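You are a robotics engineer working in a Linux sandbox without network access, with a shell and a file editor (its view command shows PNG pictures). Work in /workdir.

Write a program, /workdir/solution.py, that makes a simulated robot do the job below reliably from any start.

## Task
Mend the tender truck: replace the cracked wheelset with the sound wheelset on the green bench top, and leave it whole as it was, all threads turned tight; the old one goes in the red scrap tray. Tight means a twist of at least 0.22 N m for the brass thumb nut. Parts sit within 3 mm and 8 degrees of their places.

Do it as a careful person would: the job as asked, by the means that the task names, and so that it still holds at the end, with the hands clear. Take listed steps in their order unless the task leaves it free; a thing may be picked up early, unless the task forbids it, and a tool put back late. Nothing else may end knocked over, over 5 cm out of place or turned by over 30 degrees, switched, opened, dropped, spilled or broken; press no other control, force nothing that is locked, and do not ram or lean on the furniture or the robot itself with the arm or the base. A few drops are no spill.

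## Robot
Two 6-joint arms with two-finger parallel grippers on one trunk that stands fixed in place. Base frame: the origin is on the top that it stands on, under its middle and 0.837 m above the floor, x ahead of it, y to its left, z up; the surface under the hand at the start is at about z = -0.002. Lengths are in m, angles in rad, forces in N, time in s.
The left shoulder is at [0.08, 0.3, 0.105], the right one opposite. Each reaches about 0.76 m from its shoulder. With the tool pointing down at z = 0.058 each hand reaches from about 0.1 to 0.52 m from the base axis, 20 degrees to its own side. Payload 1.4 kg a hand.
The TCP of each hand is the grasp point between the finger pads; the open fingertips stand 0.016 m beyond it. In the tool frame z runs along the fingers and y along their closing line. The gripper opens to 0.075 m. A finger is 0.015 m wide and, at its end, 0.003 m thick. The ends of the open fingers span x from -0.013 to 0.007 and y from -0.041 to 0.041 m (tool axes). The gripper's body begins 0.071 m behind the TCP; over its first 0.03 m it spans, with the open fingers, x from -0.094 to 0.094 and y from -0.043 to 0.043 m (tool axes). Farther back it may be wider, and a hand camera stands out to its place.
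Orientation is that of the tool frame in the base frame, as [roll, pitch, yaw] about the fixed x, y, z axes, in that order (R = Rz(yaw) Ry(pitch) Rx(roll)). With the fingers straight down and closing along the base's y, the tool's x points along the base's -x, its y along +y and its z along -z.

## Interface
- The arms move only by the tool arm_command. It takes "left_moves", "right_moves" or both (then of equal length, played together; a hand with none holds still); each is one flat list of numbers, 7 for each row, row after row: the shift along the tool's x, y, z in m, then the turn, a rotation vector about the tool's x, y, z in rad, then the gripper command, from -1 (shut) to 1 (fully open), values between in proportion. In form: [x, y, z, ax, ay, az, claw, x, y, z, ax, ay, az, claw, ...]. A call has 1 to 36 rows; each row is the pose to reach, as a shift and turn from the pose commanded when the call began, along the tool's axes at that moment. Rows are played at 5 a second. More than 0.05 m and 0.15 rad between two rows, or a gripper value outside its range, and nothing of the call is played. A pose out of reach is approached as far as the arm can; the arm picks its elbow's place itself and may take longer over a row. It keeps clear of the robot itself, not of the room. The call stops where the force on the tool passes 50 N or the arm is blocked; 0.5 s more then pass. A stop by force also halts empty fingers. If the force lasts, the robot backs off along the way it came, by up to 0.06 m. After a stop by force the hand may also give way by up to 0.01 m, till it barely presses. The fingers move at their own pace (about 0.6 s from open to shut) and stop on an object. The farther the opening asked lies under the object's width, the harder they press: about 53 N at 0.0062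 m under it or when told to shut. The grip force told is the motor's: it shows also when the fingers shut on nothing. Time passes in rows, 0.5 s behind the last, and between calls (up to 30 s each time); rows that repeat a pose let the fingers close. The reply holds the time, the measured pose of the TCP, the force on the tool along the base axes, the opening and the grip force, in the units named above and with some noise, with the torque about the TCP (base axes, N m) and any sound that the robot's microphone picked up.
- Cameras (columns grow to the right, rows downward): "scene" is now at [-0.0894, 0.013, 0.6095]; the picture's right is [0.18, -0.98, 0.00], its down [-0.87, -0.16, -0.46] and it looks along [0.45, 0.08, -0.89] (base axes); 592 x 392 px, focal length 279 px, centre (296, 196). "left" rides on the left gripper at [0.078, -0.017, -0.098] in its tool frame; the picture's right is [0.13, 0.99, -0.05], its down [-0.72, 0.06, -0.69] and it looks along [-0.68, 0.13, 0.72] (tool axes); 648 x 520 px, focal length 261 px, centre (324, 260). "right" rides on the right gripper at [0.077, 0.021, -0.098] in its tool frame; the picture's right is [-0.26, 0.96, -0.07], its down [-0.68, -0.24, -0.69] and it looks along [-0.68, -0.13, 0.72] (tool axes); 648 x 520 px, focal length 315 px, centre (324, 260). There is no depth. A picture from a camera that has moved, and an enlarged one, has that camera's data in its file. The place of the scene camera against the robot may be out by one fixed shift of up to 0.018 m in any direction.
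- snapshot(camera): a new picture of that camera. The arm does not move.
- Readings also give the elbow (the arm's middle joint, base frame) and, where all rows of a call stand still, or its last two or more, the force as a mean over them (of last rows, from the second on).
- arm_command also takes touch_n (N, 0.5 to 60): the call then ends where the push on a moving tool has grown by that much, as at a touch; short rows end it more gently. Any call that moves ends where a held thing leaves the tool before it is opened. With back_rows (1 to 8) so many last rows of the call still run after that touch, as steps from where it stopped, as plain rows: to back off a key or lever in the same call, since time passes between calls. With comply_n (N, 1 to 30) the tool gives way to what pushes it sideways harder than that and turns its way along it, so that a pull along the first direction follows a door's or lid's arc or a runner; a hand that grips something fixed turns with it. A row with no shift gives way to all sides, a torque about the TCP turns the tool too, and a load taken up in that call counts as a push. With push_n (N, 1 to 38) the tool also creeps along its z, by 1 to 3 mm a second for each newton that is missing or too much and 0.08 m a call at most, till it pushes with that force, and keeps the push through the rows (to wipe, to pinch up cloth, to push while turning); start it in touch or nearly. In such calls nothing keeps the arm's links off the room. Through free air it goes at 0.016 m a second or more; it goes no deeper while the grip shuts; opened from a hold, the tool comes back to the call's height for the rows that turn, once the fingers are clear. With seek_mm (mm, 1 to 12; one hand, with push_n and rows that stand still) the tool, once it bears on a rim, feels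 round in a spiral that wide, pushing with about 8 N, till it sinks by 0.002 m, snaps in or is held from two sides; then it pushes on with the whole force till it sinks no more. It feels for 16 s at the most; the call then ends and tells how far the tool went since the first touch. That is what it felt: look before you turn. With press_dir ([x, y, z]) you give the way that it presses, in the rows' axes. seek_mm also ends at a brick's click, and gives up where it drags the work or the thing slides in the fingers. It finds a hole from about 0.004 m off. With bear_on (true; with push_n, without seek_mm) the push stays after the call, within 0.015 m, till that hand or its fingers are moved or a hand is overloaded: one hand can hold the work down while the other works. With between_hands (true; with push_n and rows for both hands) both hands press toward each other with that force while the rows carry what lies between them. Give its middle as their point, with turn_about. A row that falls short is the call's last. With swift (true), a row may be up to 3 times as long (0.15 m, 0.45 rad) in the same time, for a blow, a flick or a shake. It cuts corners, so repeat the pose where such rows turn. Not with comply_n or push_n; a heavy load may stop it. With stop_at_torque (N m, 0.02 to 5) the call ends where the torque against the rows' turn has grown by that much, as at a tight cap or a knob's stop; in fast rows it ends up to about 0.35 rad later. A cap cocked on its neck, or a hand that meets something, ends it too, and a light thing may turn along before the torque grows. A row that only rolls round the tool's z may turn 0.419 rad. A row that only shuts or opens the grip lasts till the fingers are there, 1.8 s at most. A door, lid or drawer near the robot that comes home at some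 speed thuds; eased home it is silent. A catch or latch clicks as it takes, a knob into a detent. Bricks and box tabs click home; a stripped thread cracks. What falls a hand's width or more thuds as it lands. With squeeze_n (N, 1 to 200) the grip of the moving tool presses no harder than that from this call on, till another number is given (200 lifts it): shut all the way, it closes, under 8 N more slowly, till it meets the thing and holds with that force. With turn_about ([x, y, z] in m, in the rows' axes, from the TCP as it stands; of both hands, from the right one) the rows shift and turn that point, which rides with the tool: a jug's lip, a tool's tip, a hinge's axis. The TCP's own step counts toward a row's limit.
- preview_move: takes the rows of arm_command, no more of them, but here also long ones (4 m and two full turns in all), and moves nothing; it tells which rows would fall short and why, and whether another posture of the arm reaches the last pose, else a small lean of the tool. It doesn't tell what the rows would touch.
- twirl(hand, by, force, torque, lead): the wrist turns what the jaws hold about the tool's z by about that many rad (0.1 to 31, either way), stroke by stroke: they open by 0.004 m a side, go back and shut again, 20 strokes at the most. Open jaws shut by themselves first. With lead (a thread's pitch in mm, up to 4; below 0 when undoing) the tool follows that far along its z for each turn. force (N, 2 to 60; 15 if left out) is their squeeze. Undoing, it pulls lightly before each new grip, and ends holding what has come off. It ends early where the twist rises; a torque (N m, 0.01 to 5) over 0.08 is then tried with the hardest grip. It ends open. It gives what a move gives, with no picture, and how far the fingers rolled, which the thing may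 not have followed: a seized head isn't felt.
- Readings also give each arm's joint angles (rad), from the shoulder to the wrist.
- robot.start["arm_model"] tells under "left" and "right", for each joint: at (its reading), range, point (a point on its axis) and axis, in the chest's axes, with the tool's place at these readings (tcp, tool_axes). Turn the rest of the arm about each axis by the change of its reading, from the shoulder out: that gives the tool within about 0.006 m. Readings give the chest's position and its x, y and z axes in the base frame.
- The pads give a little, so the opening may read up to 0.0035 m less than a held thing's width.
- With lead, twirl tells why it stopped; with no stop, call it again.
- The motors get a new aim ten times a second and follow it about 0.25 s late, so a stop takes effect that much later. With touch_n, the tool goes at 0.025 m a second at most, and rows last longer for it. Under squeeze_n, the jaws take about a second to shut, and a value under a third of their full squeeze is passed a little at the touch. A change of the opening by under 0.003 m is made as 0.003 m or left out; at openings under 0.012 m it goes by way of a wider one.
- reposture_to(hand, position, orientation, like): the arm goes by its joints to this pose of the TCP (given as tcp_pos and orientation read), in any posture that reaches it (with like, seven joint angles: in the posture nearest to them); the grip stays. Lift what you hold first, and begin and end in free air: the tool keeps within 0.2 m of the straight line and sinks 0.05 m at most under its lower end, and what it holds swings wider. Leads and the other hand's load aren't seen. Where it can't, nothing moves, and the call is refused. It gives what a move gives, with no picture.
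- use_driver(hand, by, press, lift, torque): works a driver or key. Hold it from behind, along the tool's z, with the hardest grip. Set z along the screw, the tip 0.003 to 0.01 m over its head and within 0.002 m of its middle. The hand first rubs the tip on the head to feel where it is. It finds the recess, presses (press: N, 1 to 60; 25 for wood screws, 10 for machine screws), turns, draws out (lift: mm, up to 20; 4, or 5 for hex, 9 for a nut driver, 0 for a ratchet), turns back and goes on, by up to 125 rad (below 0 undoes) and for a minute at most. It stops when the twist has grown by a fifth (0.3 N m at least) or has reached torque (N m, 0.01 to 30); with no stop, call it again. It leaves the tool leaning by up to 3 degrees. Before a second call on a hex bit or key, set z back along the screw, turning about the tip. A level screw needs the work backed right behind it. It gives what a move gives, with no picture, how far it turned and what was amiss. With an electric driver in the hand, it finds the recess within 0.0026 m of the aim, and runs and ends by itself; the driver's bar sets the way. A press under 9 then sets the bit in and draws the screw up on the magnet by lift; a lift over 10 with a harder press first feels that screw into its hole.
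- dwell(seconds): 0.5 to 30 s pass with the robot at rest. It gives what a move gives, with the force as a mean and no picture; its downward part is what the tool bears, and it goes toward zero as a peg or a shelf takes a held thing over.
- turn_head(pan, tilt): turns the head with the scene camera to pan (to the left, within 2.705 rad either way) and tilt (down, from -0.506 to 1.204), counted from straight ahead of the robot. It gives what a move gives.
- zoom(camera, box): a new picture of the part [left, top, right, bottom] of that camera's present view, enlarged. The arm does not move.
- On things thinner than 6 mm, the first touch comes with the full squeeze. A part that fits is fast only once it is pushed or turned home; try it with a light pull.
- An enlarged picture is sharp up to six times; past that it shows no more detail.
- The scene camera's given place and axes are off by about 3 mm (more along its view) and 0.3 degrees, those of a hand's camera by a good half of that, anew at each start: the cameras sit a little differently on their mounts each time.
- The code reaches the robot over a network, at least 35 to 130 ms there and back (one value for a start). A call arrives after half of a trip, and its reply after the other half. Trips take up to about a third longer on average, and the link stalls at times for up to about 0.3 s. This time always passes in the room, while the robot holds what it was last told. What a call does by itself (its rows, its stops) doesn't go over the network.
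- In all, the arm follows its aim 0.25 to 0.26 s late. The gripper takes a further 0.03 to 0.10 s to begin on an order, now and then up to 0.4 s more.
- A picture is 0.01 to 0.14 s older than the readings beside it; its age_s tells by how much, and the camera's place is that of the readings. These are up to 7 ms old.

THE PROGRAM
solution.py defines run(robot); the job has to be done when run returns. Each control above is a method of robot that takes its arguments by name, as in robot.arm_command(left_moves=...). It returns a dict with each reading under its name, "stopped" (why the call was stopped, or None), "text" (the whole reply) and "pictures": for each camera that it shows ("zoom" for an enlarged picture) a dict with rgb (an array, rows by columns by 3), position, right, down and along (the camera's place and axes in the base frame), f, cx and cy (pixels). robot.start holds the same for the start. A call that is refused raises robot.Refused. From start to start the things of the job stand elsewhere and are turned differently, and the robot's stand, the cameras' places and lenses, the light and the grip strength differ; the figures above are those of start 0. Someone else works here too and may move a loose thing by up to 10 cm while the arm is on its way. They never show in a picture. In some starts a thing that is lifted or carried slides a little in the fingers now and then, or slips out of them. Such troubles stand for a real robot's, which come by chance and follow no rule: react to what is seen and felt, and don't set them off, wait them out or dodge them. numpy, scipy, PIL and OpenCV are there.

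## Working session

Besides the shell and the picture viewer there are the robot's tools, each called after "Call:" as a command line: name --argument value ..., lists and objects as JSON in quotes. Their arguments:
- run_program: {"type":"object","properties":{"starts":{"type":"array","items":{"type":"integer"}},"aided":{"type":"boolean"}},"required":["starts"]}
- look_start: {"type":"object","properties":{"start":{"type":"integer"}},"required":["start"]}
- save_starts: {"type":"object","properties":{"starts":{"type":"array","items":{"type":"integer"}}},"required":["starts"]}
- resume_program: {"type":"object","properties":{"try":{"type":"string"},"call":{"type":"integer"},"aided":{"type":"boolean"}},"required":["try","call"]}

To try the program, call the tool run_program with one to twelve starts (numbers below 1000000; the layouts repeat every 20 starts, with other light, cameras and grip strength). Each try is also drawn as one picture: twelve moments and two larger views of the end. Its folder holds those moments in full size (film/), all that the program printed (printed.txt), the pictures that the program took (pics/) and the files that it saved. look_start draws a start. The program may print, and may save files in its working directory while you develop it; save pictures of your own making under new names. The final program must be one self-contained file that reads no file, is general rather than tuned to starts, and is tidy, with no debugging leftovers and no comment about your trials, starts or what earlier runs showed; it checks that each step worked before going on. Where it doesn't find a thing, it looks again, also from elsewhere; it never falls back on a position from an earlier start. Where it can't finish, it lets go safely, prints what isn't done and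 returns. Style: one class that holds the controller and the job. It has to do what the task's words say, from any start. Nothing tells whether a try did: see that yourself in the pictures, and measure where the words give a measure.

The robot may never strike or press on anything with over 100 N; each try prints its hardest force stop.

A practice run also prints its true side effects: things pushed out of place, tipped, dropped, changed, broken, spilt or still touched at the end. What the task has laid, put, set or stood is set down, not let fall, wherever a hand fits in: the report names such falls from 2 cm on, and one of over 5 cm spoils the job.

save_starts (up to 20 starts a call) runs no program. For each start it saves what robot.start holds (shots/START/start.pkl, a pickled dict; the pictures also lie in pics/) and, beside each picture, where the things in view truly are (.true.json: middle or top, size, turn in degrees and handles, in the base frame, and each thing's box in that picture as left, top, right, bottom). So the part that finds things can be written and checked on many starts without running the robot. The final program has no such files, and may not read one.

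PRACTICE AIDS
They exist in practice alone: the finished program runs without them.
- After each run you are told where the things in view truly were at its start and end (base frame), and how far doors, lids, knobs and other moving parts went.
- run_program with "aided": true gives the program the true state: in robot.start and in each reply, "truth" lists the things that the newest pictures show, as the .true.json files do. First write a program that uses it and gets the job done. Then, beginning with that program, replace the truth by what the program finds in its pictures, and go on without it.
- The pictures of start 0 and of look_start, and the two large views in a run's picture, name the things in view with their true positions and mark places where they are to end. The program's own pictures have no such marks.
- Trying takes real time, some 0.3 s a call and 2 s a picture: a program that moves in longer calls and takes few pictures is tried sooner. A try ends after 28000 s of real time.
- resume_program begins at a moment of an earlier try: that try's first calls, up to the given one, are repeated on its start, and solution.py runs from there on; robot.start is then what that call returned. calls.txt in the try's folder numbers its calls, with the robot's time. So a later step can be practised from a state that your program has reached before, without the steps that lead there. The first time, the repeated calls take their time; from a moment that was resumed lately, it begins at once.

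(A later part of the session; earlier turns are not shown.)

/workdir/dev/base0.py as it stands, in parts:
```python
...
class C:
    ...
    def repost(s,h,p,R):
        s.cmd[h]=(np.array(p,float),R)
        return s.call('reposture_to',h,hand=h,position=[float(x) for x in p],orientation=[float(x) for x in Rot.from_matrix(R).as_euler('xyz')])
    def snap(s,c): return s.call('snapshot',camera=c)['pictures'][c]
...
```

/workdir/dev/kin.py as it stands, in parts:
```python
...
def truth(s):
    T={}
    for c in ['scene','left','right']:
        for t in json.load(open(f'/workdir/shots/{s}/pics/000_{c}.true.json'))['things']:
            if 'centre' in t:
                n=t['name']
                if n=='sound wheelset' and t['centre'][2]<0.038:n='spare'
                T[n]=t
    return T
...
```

View /workdir/dev/a.png

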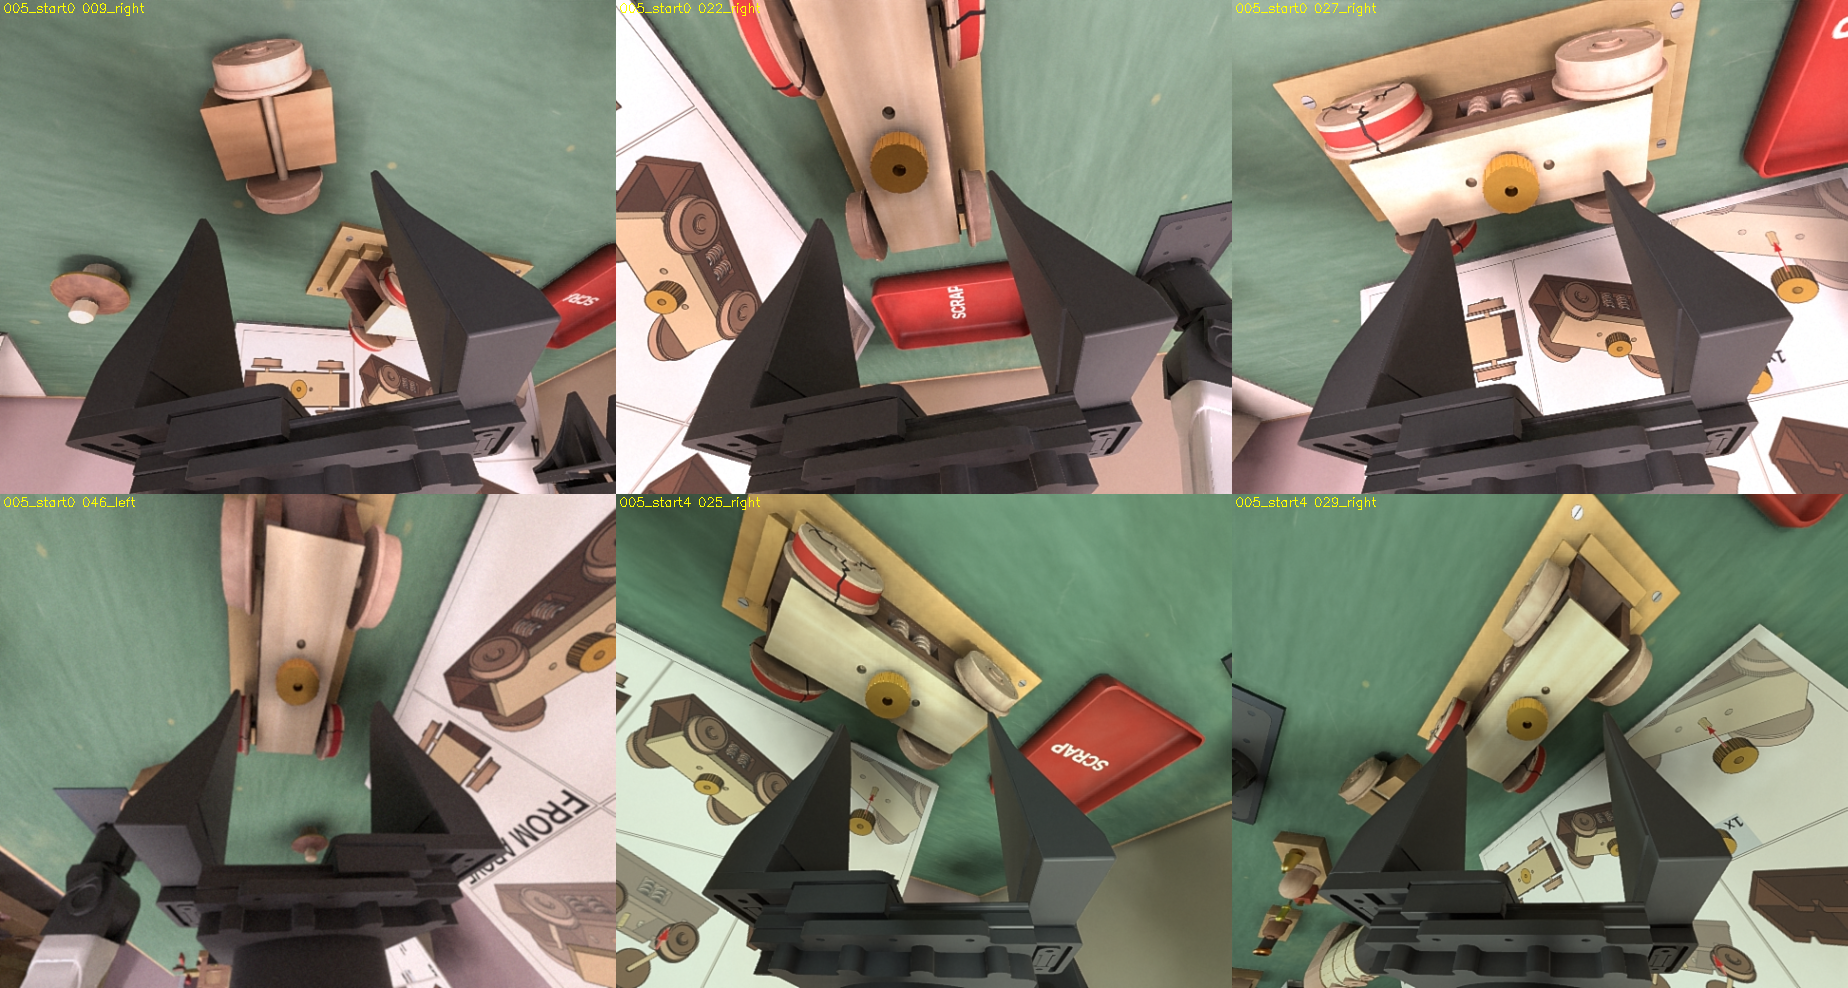

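```bash
cd /workdir/dev; cat > p1_geom.py <<'E'
"""Mend the tender truck: swap its cracked wheelset for the sound one.

The parts are tracked by fitting edge models to the cameras' pictures. One Kalman filter holds
their poses, their common size, and the errors of the arms' readings and of the camera mounts.
"""
from types import SimpleNamespace

import cv2
import numpy as np
from scipy.spatial import ConvexHull
from scipy.spatial.transform import Rotation

MM = 1e-3
DEG = np.pi / 180
UP = np.array([0.0, 0.0, 1.0])
HANDS = ("left", "right")


# ---------------------------------------------------------------- poses (4 x 4 matrices)

def pose(shift=(0, 0, 0), turn=(0, 0, 0)):
    """The pose with this origin and this rotation vector or matrix."""
    result = np.eye(4)
    result[:3, :3] = turn if np.ndim(turn) == 2 else cv2.Rodrigues(np.array(turn, float))[0]
    result[:3, 3] = shift
    return result


def inverse(frame):
    return pose(-frame[:3, :3].T @ frame[:3, 3], frame[:3, :3].T)


def carry(frame, points):
    return np.asarray(points) @ frame[:3, :3].T + frame[:3, 3]


def turn_of(frame):
    return Rotation.from_matrix(frame[:3, :3]).as_rotvec()


def unit(vectors):
    return vectors / np.maximum(np.linalg.norm(vectors, axis=-1, keepdims=True), 1e-12)


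# ---------------------------------------------------------------- shapes (convex solids, in mm)

def solid(corners=None, edges=(), drum=None):
    """A convex solid: its bounding planes, its edge samples and, if round, its axis and radius."""
    planes = [] if corners is None else [np.unique(ConvexHull(corners).equations.round(6), axis=0)]
    return SimpleNamespace(planes=planes, edges=np.vstack([np.zeros((0, 6)), *edges]),
                           drums=[drum] if drum else [])


def union(*solids):
    return SimpleNamespace(planes=[p for s in solids for p in s.planes],
                           edges=np.vstack([s.edges for s in solids]),
                           drums=[d for s in solids for d in s.drums])


def line(start, end):
    """Samples of a straight edge: each row is a point and the step to the next one."""
    start, end = np.asarray(start, float), np.asarray(end, float)
    count = 1 + int(np.linalg.norm(end - start) / np.pi)
    step = (end - start) / count
    points = start + np.outer(np.arange(count) + 0.5, step)
    return np.hstack([points, np.tile(step, (count, 1))])


def lift(flat, axis, level):
    return np.insert(np.asarray(flat, float), axis, level, axis=-1)


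def circle(middle, radius, axis, level):
    count = max(14, int(1.93 * radius))
    angle = np.arange(count) * 2 * np.pi / count
    spoke = radius * np.c_[np.cos(angle), np.sin(angle)]
    step = spoke[:, ::-1] * [-1, 1] * 2 * np.pi / count
    return np.hstack([lift(spoke + middle, axis, level), lift(step, axis, 0)])


def prism(polygon, axis, low, high):
    below, above = lift(polygon, axis, low), lift(polygon, axis, high)
    pairs = [*zip(below, above), *zip(below, np.roll(below, 1, 0)),
             *zip(above, np.roll(above, 1, 0))]
    return solid(np.vstack([below, above]), [line(a, b) for a, b in pairs])


def box(x0, x1, y0, y1, z0, z1):
    return prism([(x0, y0), (x1, y0), (x1, y1), (x0, y1)], 2, z0, z1)


def cylinder(middle, radius, axis, low, high):
    angle = np.arange(20) * np.pi / 10
    polygon = radius * np.c_[np.cos(angle), np.sin(angle)] + middle
    return solid(np.vstack([lift(polygon, axis, low), lift(polygon, axis, high)]),
                 [circle(middle, radius, axis, level) for level in (low, high)],
                 (lift(middle, axis, low), lift(middle, axis, high), radius))


def rings(*circles):
    return solid(edges=[circle(*c) for c in circles])


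def edges_seen_from(shape, eye):
    """The sharp edges of a shape and the outlines of its round solids."""
    edges = [shape.edges]
    for start, end, radius in shape.drums:
        axis = unit(end - start)
        out = eye - start - axis * ((eye - start) @ axis)
        cosine = radius / max(np.linalg.norm(out), 1e-9)
        if cosine < 1:
            for side in (-1, 1):
                spoke = cosine * unit(out) + side * np.sqrt(1 - cosine**2) * np.cross(axis, unit(out))
                edges.append(line(start + radius * spoke, end + radius * spoke))
    return np.vstack(edges)


def hidden_by(shape, points, eye, margin):
    """Which points the shape, grown by the margin, hides from the eye."""
    hidden = np.zeros(len(points), bool)
    for planes in shape.planes:
        depth = points @ planes[:, :3].T + planes[:, 3] - margin
        rate = (eye - points) @ planes[:, :3].T
        crossing = -depth / np.where(np.abs(rate) < 1e-9, 1e-9, rate)
        enter = np.where(rate <= -1e-9, crossing, 0).max(1).clip(0)
        hidden |= enter < np.where(rate > -1e-9, crossing, 1).min(1).clip(None, 1)
    return hidden


# ---------------------------------------------------------------- pictures

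def project(picture, points):
    """Pixel indices of points that are given in the camera's axes."""
    centre = np.array([picture["cx"], picture["cy"]]) - 0.5
    return centre + picture["f"] * points[..., :2] / np.maximum(points[..., 2:], 1e-3)


def edge_peaks(image, pixels, normals, reach):
    """Offsets and strengths of the colour steps along each normal."""
    offsets = np.arange(-reach - 2, reach + 3)
    grid = pixels[:, None] + offsets[:, None] * normals[:, None]
    along = (normals[:, ::-1] * [-1, 1])[:, None]
    profile = sum(cv2.remap(image, (grid + k * along).astype(np.float32), None, cv2.INTER_CUBIC,
                            borderMode=cv2.BORDER_REPLICATE) for k in (-1.2, 0, 1.2)) / 3
    slope = np.linalg.norm(profile[:, 2:] - profile[:, :-2], axis=2) / 2
    before, here, after = slope[:, :-2], slope[:, 1:-1], slope[:, 2:]
    peak = (here > before) & (here >= after)
    peak &= here > 0.35 * cv2.dilate(slope, np.ones((1, 7), np.uint8))[:, 1:-1]
    fraction = 0.5 * (after - before) / np.maximum(2 * here - before - after, 1e-6)
    return offsets[2:-2] + np.where(peak, fraction, 0), peak * np.clip((here - 4) / 14, 0, 1)


def edge_maps(image, spread):
    """For each of eight directions, how near each pixel is to an edge that faces that way."""
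    smooth = cv2.GaussianBlur(image, (0, 0), 0.8)
    gx, gy = (cv2.Sobel(smooth, cv2.CV_32F, *order) for order in ((1, 0), (0, 1)))
    edges = cv2.Canny(gx.astype(np.int16), gy.astype(np.int16), 22, 48, L2gradient=True) > 0
    facing = np.arctan2(2 * (gx * gy).sum(2), (gx * gx - gy * gy).sum(2))
    maps = []
    for k in range(8):
        alike = edges & (np.cos(facing - k * np.pi / 4) > np.cos(40 * DEG))
        distance = cv2.distanceTransform((~alike).astype(np.uint8), cv2.DIST_L2, 3)
        maps.append(np.exp(-0.5 * (np.minimum(distance, 100) / spread) ** 2))
    return np.array(maps)


def edge_support(maps, pixels, normals, weights):
    """How well each of many placings of the same samples lies on edges."""
    direction = np.round(np.arctan2(normals[:, 1], normals[:, 0]) * 8 / np.pi).astype(int) % 8
    column, row = np.moveaxis(np.round(pixels).astype(int), -1, 0)
    height, width = maps.shape[1:]
    inside = (column >= 0) & (column < width) & (row >= 0) & (row < height)
    values = maps[direction, row.clip(0, height - 1), column.clip(0, width - 1)]
    return np.where(inside, values, 0.25) @ weights / weights.sum()
E
cat > cal.py <<'E'
# batch calibration of the parts' geometry (dev only)
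import pickle,sys,json
from p1_geom import *
def camT(p):
    return pose(p['position'],Rotation.from_matrix(np.c_[p['right'],p['down'],p['along']]).as_matrix())
class W:
    def __init__(s): s.T={};s.par={};s.sig={};s.T0={};s.scale=1.0;s.shape={};s.scaled=set();s.pics=[];s.ssig=0.003
    def add(s,n,T,par,sig,shape=None,scaled=True):
        s.T[n]=T.copy();s.T0[n]=T.copy();s.par[n]=par;s.sig[n]=np.r_[np.array(sig[:3])*MM,np.array(sig[3:])*DEG]
        if shape: s.shape[n]=shape
        if shape and scaled: s.scaled.add(n)
    def world(s,n):
        if n is None: return np.eye(4)
        T=s.T[n].copy()
        if s.par[n] in s.scaled: T[:3,3]*=s.scale
        return s.world(s.par[n])@T
    def k(s,n): return MM*(s.scale if n in s.scaled else 1)
    def chain(s,n): return [] if n is None else [n]+s.chain(s.par[n])
    def pts(s,S,cam,names):
        C=s.world(cam);X=[];D=[];own=[]
        for i,n in enumerate(names):
            T=s.world(n);k=s.k(n);e=edges_seen_from(S[s.shape[n]],carry(inverse(T),C[:3,3])/k)*k
            X.append(carry(T,e[:,:3]));D.append(e[:,3:]@T[:3,:3].T);own+=[i]*len(e)
        return np.vstack(X),np.vstack(D),np.array(own)
    def outline(s,S,P):
        cam,pic,names=P['cam'],P['pic'],P['names']
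        C=s.world(cam);X,D,own=s.pts(S,cam,names)
        L=carry(inverse(C),X);uv=project(pic,L);t=project(pic,carry(inverse(C),X+D*0.01))-uv
        H,Wd=pic['rgb'].shape[:2];ln=np.linalg.norm(t,axis=1)*100
        ok=(L[:,2]>0.02)&(uv>4).all(1)&(uv<[Wd-5,H-5]).all(1)&(ln>0.2)
        i=np.flatnonzero(ok)
        for n in names:
            Ti=inverse(s.world(n));k=s.k(n)
            i=i[~hidden_by(S[s.shape[n]],carry(Ti,X[i])/k,carry(Ti,C[:3,3])/k,-0.2)]
        if P.get('mask') is not None:
            q=np.round(uv[i]).astype(int);i=i[~P['mask'][q[:,1],q[:,0]]]
        return SimpleNamespace(i=i,X=X[i],L=L[i],uv=uv[i],n=unit(t[i])[:,::-1]*[1,-1],w=np.minimum(ln[i]/5,1),own=own[i],N=len(X))
    def jac(s,P,o,n):
        C=s.world(P['cam']);f=P['pic']['f'];L=o.L
        g=(np.c_[n,-(n*L[:,:2]).sum(1)/L[:,2]]*f/L[:,2:])@C[:3,:3].T
        J={};Js=np.zeros(len(L))
        def blk(a):
            T=s.world(a);return np.c_[g@T[:3,:3],np.cross(o.X-T[:3,3],g)@T[:3,:3]]
        for a in s.chain(P['cam']): J[a]=-blk(a)
        for j,nm in enumerate(P['names']):
            m=o.own==j
            for a in s.chain(nm): J[a]=J.get(a,0)+blk(a)*m[:,None]
            if nm in s.scaled:
                root=[a for a in s.chain(nm) if a in s.scaled][-1]
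                Js+=m*((o.X-s.world(root)[:3,3])*g).sum(1)
        return J,Js,g
    def match(s,P,o,sig):
        off,st=edge_peaks(P['pic']['rgb'].astype(np.float32),o.uv,o.n,int(3*sig+1))
        sc=st/(1+(off/sig)**2)**2;b=sc.argmax(1);r=np.arange(len(b))
        return off[r,b],sc[r,b]*o.w
    def search(s,S,P,frame,sig,spread=5,n=6000):
        sig=np.r_[np.array(sig[:3])*MM,np.array(sig[3:])*DEG]
        o=s.outline(S,P);J=np.stack([s.jac(P,o,np.tile(e,(len(o.i),1)))[0][frame] for e in np.eye(2)],1)
        k=max(1,len(o.i)//300);maps=edge_maps(P['pic']['rgb'].astype(np.float32),spread)
        rng=np.random.default_rng(0);d=rng.normal(size=(n,6))*sig
        for f in(0.35,0.15,0):
            sc=edge_support(maps,o.uv[::k]+np.einsum('nij,hj->hni',J[::k],d),o.n[::k],o.w[::k])
            top=d[np.argsort(-sc)[:10]];d=np.vstack([top,np.repeat(top,150,0)+rng.normal(size=(1500,6))*sig*f])
        s.T[frame]=s.T[frame]@pose(top[0,:3],top[0,3:]);return sc.max()
    def refine(s,S,P,frame,sig,steps=(5,4,3,2,1.5,1)):
        sig=np.r_[np.array(sig[:3])*MM,np.array(sig[3:])*DEG]
        for sg in steps:
            o=s.outline(S,P);J=s.jac(P,o,o.n)[0][frame];r,w=s.match(P,o,sg)
            d=np.linalg.solve((J.T*w)@J/sg**2+np.diag(sig**-2.),(J.T*w)@r/sg**2)
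            s.T[frame]=s.T[frame]@pose(d[:3],d[3:])
        return w.sum()/o.w.sum()
    def draw(s,S,P,z=2,box=None):
        o=s.outline(S,P);r,w=s.match(P,o,1.0)
        im=cv2.resize(P['pic']['rgb'][...,::-1],None,fx=z,fy=z,interpolation=cv2.INTER_CUBIC)
        for u,n,a in zip(o.uv,o.n,w/o.w):
            t=n[::-1]*[1,-1]*1.2
            p,q=[tuple(np.round(((u+k*t+.5)*z-.5)*16).astype(int).tolist()) for k in(-1,1)]
            cv2.line(im,p,q,(255,255,0) if a>0.4 else (255,0,255),1,cv2.LINE_AA,4)
        return im
def bundle(Ws,G,shapes,free,sigs,gsig=2.0):
    for sg in sigs:
        ng=len(free);HG=np.eye(ng)/gsig**2;bG=np.zeros(ng);keep=[];tot=[0,0]
        for w in Ws:
            S=shapes(G,w.scale);Sd=[shapes({**G,k:G[k]+1e-3},w.scale) for k in free]
            ix={n:1+6*i for i,n in enumerate(w.T)};N=1+6*len(ix)
            H=np.zeros((N+ng,N+ng));b=np.zeros(N+ng)
            H[0,0]=w.ssig**-2;b[0]=np.log(w.s0/w.scale)*H[0,0]
            for n,i in ix.items():
                E=inverse(w.T[n])@w.T0[n];H[i:i+6,i:i+6]+=np.diag(w.sig[n]**-2.);b[i:i+6]+=np.r_[E[:3,3],turn_of(E)]*w.sig[n]**-2.
            for P in w.pics:
                o=w.outline(S,P)
                if len(o.i)<5: continue
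                Jb,Js,g=w.jac(P,o,o.n);r,wt=w.match(P,o,sg);P['q']=wt.sum()/o.w.sum();tot[0]+=wt.sum();tot[1]+=o.w.sum()
                J=np.zeros((len(r),N+ng));J[:,0]=Js
                for n,B in Jb.items():J[:,ix[n]:ix[n]+6]=B
                for j,S2 in enumerate(Sd):
                    if all(np.array_equal(S2[w.shape[n]].edges,S[w.shape[n]].edges) for n in P['names']):continue
                    X2=w.pts(S2,P['cam'],P['names'])[0]
                    if len(X2)==o.N:J[:,N+j]=((X2[o.i]-o.X)*g).sum(1)/1e-3
                wt=wt/sg**2;c=np.flatnonzero(abs(J).sum(0));J=J[:,c];H[np.ix_(c,c)]+=(J.T*wt)@J;b[c]+=(J.T*wt)@r
            A=np.linalg.solve(H[:N,:N],np.c_[H[:N,N:],b[:N]])
            HG+=H[N:,N:]-H[N:,:N]@A[:,:-1];bG+=b[N:]-H[N:,:N]@A[:,-1];keep.append((A,ix))
        dg=np.linalg.solve(HG,bG) if ng else np.zeros(0)
        for k,d in zip(free,dg):G[k]+=d
        for w,(A,ix) in zip(Ws,keep):
            d=A[:,-1]-A[:,:-1]@dg;w.scale*=np.exp(d[0])
            for n,i in ix.items():w.T[n]=w.T[n]@pose(d[i:i+3],d[i+3:i+6])
    print('q %.3f'%(tot[0]/tot[1]),' '.join('%s=%.2f'%(k,G[k]) for k in free))
G0=dict(kl=70,kw=23,kh=9,dx=20,dr=2.8,hr=3.4,nr=13,nh=15,nhr=3,fr=25,fy0=27,fy1=30,tr=22.5,ty=40,hubr=6,huby=42,discr=17.5,ar=3,ax=54,az=-5.5,
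 sw=23,si=17,st=70,sb=88,sz=-42,dz=-48,dl=88,jl=30,jw=30,jh=8,e0=1,e1=13,ew=2,eh=12,b0=1,b1=13,bx0=-20,bx1=0,bh=8,
 wx=19,wz0=-36,wz1=-14,hl=35,hw=22,hh=34,hn=4,px0=0.015,px1=0.105,py=110)
G0['px0']=15;G0['px1']=105
def shapes(G,s):
    g=SimpleNamespace(**G);S={};pm=(-1,1)
    S['keeper']=union(box(-g.kl,g.kl,-g.kw,g.kw,0,g.kh),rings(*[((x,0),r,2,g.kh) for x,r in((-g.dx,g.dr),(g.dx,g.dr),(0,g.hr))]))
    S['nut']=union(cylinder((0,0),g.nr,2,0,g.nh),rings(((0,0),g.nhr,2,g.nh)))
    S['wheel']=union(cylinder((0,0),g.ar,1,-g.fy0,g.fy0),*[cylinder((0,0),r,1,k*a,k*b) for k in pm for r,a,b in((g.fr,g.fy0,g.fy1),(g.tr,g.fy1,g.ty),(g.hubr,g.ty,g.huby))])
    S['truck']=union(box(-g.dl,g.dl,-g.sw,g.sw,g.dz,g.sz),*[prism([(-g.sb,g.sz),(g.sb,g.sz),(g.st,0),(-g.st,0)],1,k*g.si,k*g.sw) for k in pm],
       solid(edges=[line(lift(a,1,k*g.sw),lift(b,1,k*g.sw)) for k in pm for w in [[(-g.wx,g.wz0),(g.wx,g.wz0),(g.wx,g.wz1),(-g.wx,g.wz1)]] for a,b in zip(w,w[1:]+w[:1])]))
    S['jig']=union(box(-88-g.jl/s,88+g.jl/s,-23-g.jw/s,23+g.jw/s,g.dz-g.jh/s,g.dz),*[box(k*(88+g.e0/s),k*(88+g.e1/s),-23-g.ew/s,23+g.ew/s,g.dz,g.dz+g.eh/s) for k in pm],
       *[box(k*(88+g.bx0/s),k*(88+g.bx1/s),j*(23+g.b0/s),j*(23+g.b1/s),g.dz,g.dz+g.bh/s) for k in pm for j in pm])
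    S['holder']=union(*[box(k*g.hn,k*g.hl,-g.hw,g.hw,0,g.hh) for k in pm])
    S['plates']=solid(edges=[line((*a,0),(*b,0)) for k in pm for a,b in[((g.px0,k*300-g.py),(g.px0,k*300+g.py)),((g.px0,k*(300-g.py)),(g.px1,k*(300-g.py))),((g.px1,k*(300-g.py)),(g.px1,k*260)),((g.px0,k*(300+g.py)),(70,k*(300+g.py)))]])
    return S
def darkmask(rgb):
    m=(cv2.GaussianBlur(rgb,(0,0),1.5).astype(int));d=((m.max(2)-m.min(2)<22)&(m.max(2)<125)).astype(np.uint8)
    d=cv2.morphologyEx(d,cv2.MORPH_OPEN,np.ones((5,5),np.uint8));n,l,st,_=cv2.connectedComponentsWithStats(d)
    return cv2.dilate(np.isin(l,[i for i in range(1,n) if st[i,4]>4000]).astype(np.uint8),np.ones((11,11),np.uint8))>0
def setup(th):
    w=W();T={}
    for t in th:
        if 'centre' in t:T['spare' if t['name']=='sound wheelset' and t['centre'][2]<0.038 else t['name']]=t
    k=T['maple keeper plate'];tr=T['walnut tender truck'];w.truth=T
    w.s0=w.scale=(k['size'][0]+tr['size'][0])/(0.140+0.176)
    w.add('jig',pose(np.array(k['centre'])-[0,0,4.5*MM*w.scale],[0,0,k['yaw']*DEG]),None,[.4,.4,.4,.01,.01,.4],'jig')
    w.add('truck',pose(),'jig',[.5,.5,.02,.02,.02,.3],'truck')
    w.add('keeper',pose(),'truck',[.2,.2,.02,.02,.02,.3],'keeper')
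    w.add('nut',pose([0,0,9*MM]),'truck',[.1,.1,.5,.1,.1,.1],'nut')
    for n,x in(('w1',54),('w2',-54)):w.add(n,pose([x*MM,0,-5.5*MM]),'truck',[1,1,1,.2,.01,.5],'wheel')
    return w
E
cat > cal1.py <<'E'
from cal import *
G=dict(G0);Ws=[]
for run in('005_start0','005_start7','005_start4'):
    L=pickle.load(open(f'../runs/{run}/log.pkl','rb'))
    w=setup(L[2][2]['truth']);S=shapes(G,w.scale);w.start={k:v for k,v in L[0][2].items() if k!='pictures'}
    w.add('scene',camT(L[2][2]['pictures']['scene']),None,[12,12,12,.3,.3,.3])
    names=['jig','truck','keeper','nut','w1','w2']
    P=dict(cam='scene',pic=L[3][2]['pictures']['zoom'],names=names)
    print(run,w.search(S,P,'scene',[12,12,5,.1,.1,.3]),w.refine(S,P,'scene',[5,5,5,.1,.1,.1]));w.pics.append(P)
    w.extra=[L[i][2]['pictures']['zoom'] for i in(4,5,6)]
    for i,(nm,k,r,cmd) in enumerate(L):
        if nm=='snapshot' and k['camera']!='scene':
            h=k['camera'];pic=r['pictures'][h]
            if i<13: w.extra.append(pic);continue
            w.add(f'c{i}',camT(pic),None,[30,30,30,10,10,10])
            P=dict(cam=f'c{i}',pic=pic,names=names,mask=darkmask(pic['rgb']),hand=h,read={a:b for a,b in L[i-1][2].items() if a!='truth'})
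            a=w.search(S,P,P['cam'],[6,6,6,3,3,3]);b=w.refine(S,P,P['cam'],[5,5,5,2,2,2]);print('%.2f/%.2f'%(a,b),end=' ');w.pics.append(P)
    print();Ws.append(w)
pickle.dump((G,Ws),open('cal1.pkl','wb'))
w=Ws[0];S=shapes(G,w.scale);cv2.imwrite('a.png',w.draw(S,w.pics[0],3))
E
time python3 cal1.py
```

```text
005_start0 0.9304773905829187 0.38043136357361795
0.93/0.43 0.91/0.46 0.93/0.50 0.91/0.49 0.90/0.40 0.92/0.32 0.92/0.32 0.94/0.45 0.94/0.43 0.94/0.49 0.94/0.40 0.95/0.38 0.94/0.33 0.92/0.36 0.93/0.29 0.92/0.36 0.93/0.36 0.93/0.46 
005_start7 0.8476190590864753 0.34585938341295247
0.91/0.38 0.90/0.32 0.86/0.41 0.87/0.39 0.88/0.38 0.89/0.23 0.90/0.35 0.89/0.41 0.92/0.36 0.92/0.42 0.92/0.39 0.91/0.35 0.90/0.41 0.92/0.33 0.91/0.28 0.89/0.42 0.90/0.40 0.93/0.40 
005_start4 0.8492457813877943 0.3391969228146928
0.94/0.41 0.91/0.43 0.80/0.54 0.79/0.55 0.90/0.34 0.89/0.33 0.91/0.33 0.90/0.33 0.88/0.40 0.95/0.44 0.93/0.40 0.92/0.35 0.89/0.33 0.93/0.38 0.91/0.38 0.93/0.38 0.93/0.44 0.95/0.46 
real	0m29.728s
user	0m39.249s
sys	0m1.724s
```

View /workdir/dev/a.png

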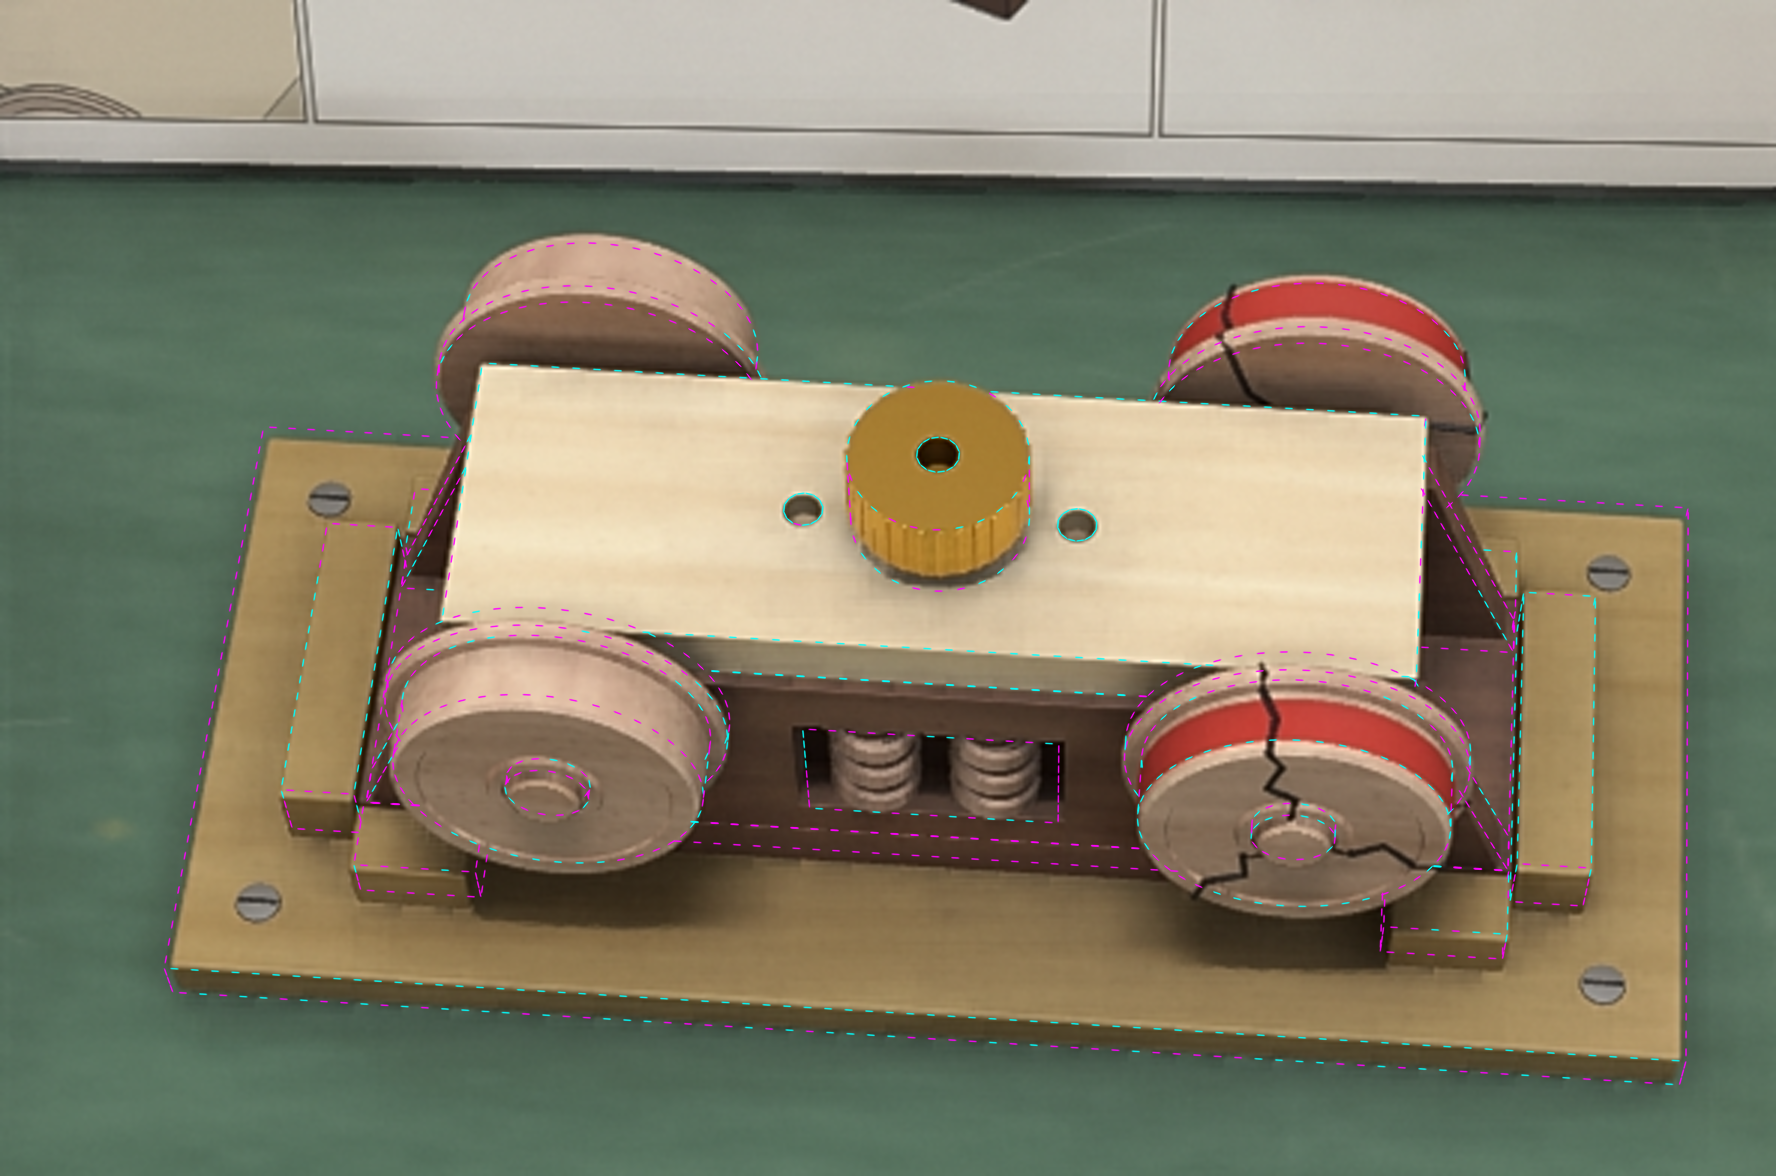

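```bash
cd /workdir/dev; cat > cal2.py <<'E'
from cal import *
G,Ws=pickle.load(open('cal1.pkl','rb'))
G.update(fy0=30,fy1=32.5,ty=42,huby=45,hubr=5,jl=29,jw=28,wx=20,tr=22,sw=25,si=18)
for w in Ws:
    for P in w.pics[1:]: w.T0[P['cam']]=w.T[P['cam']].copy()
free='kw kh dx dr nr nh nhr fr fy0 fy1 tr ty hubr huby sw si st sb sz dz dl jl jw jh e0 e1 ew eh b0 b1 bx0 bx1 bh wx wz0 wz1'.split()
for w in Ws:
    for n in('w1','w2'):w.sig[n][:3]=[.0003,.001,.0005]
bundle(Ws,G,shapes,[],[4,3,2])
bundle(Ws,G,shapes,'jl jw dz kw sw'.split(),[3,3,2,2])
bundle(Ws,G,shapes,free,[2,2,2,1.5,1.5,1.5,1.5,1,1,1,1,1])
for w in Ws:
    print(w.s0,w.scale,[ (n,(w.T[n][:3,3]*1e3).round(2),(turn_of(w.T[n])/DEG).round(1)) for n in('truck','keeper','nut','w1','w2')],np.round([P['q'] for P in w.pics],2))
    print('scene',(w.T['scene'][:3,3]-w.T0['scene'][:3,3])*1e3)
pickle.dump((G,Ws),open('cal2.pkl','wb'))
ims=[]
for w in Ws[:2]:
    S=shapes(G,w.scale);ims.append(w.draw(S,w.pics[0],2)[120:740,80:1140])
w=Ws[1];ims+= [w.draw(S,w.pics[k],2)[:620,80:1140] for k in(2,5)]
cv2.imwrite('a.png',np.vstack([np.hstack(ims[:2]),np.hstack(ims[2:])]))
E
time OMP_NUM_THREADS=1 python3 cal2.py
```

```text
q 0.614 
q 0.646 jl=27.98 jw=27.49 dz=-48.44 kw=23.12 sw=24.86
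q 0.631 kw=23.04 kh=8.78 dx=20.01 dr=2.72 nr=12.98 nh=14.03 nhr=2.88 fr=24.68 fy0=28.81 fy1=31.86 tr=22.13 ty=41.93 hubr=4.95 huby=43.77 sw=25.02 si=17.13 st=69.85 sb=87.94 sz=-39.59 dz=-48.24 dl=88.08 jl=26.30 jw=26.34 jh=0.16 e0=0.72 e1=11.53 ew=2.63 eh=11.44 b0=0.31 b1=13.20 bx0=-19.07 bx1=-0.23 bh=10.14 wx=19.96 wz0=-31.73 wz1=-10.25
1.0696202531645569 1.0691771043889313 [('truck', array([ 0.  ,  2.56, -0.01]), array([ 0., -0., -0.])), ('keeper', array([-0.04, -0.03, -0.  ]), array([-0., -0.,  0.])), ('nut', array([-0.06,  0.08,  9.6 ]), array([-0., -0.,  0.])), ('w1', array([53.83, -0.11, -5.42]), array([-0.1,  0. ,  0.1])), ('w2', array([-53.92,  -0.15,  -5.52]), array([-0. , -0. , -0.1]))] [0.54 0.52 0.65 0.68 0.67 0.63 0.6  0.67 0.58 0.58 0.51 0.53 0.62 0.58
 0.57 0.55 0.56 0.52 0.53]
scene [ 0.80078683  5.09607464 13.8958316 ]
0.9651898734177217 0.9648849732002278 [('truck', array([0.04, 0.08, 0.04]), array([ 0., -0.,  0.])), ('keeper', array([ 0.02, -0.05,  0.03]), array([ 0., -0., -0.])), ('nut', array([ 0.  , -0.05, 10.1 ]), array([ 0., -0.,  0.])), ('w1', array([53.96, -0.18, -5.09]), array([ 0.1, -0. ,  0.1])), ('w2', array([-54.02,  -0.16,  -5.22]), array([ 0.1, -0. , -0.1]))] [0.64 0.64 0.65 0.64 0.62 0.67 0.42 0.67 0.67 0.63 0.7  0.71 0.63 0.64
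 0.7  0.48 0.65 0.69 0.72]
scene [ 4.36831331 -1.8028604  12.73719683]
0.990506329113924 0.9900993596862603 [('truck', array([ 0.02,  0.59, -0.01]), array([-0.,  0.,  0.])), ('keeper', array([ 0.01,  0.04, -0.01]), array([-0.,  0., -0.])), ('nut', array([-0.03,  0.11,  9.68]), array([-0., -0., -0.])), ('w1', array([53.88, -0.13, -5.39]), array([ 0. , -0. ,  0.1])), ('w2', array([-53.95,  -0.07,  -5.51]), array([-0.1,  0. , -0.2]))] [0.72 0.63 0.63 0.6  0.63 0.73 0.76 0.71 0.69 0.64 0.68 0.68 0.67 0.67
 0.68 0.7  0.72 0.64 0.65]
scene [ 7.98831946  1.10547235 17.25076261]
real	1m15.729s
user	1m15.090s
sys	0m0.391s
```

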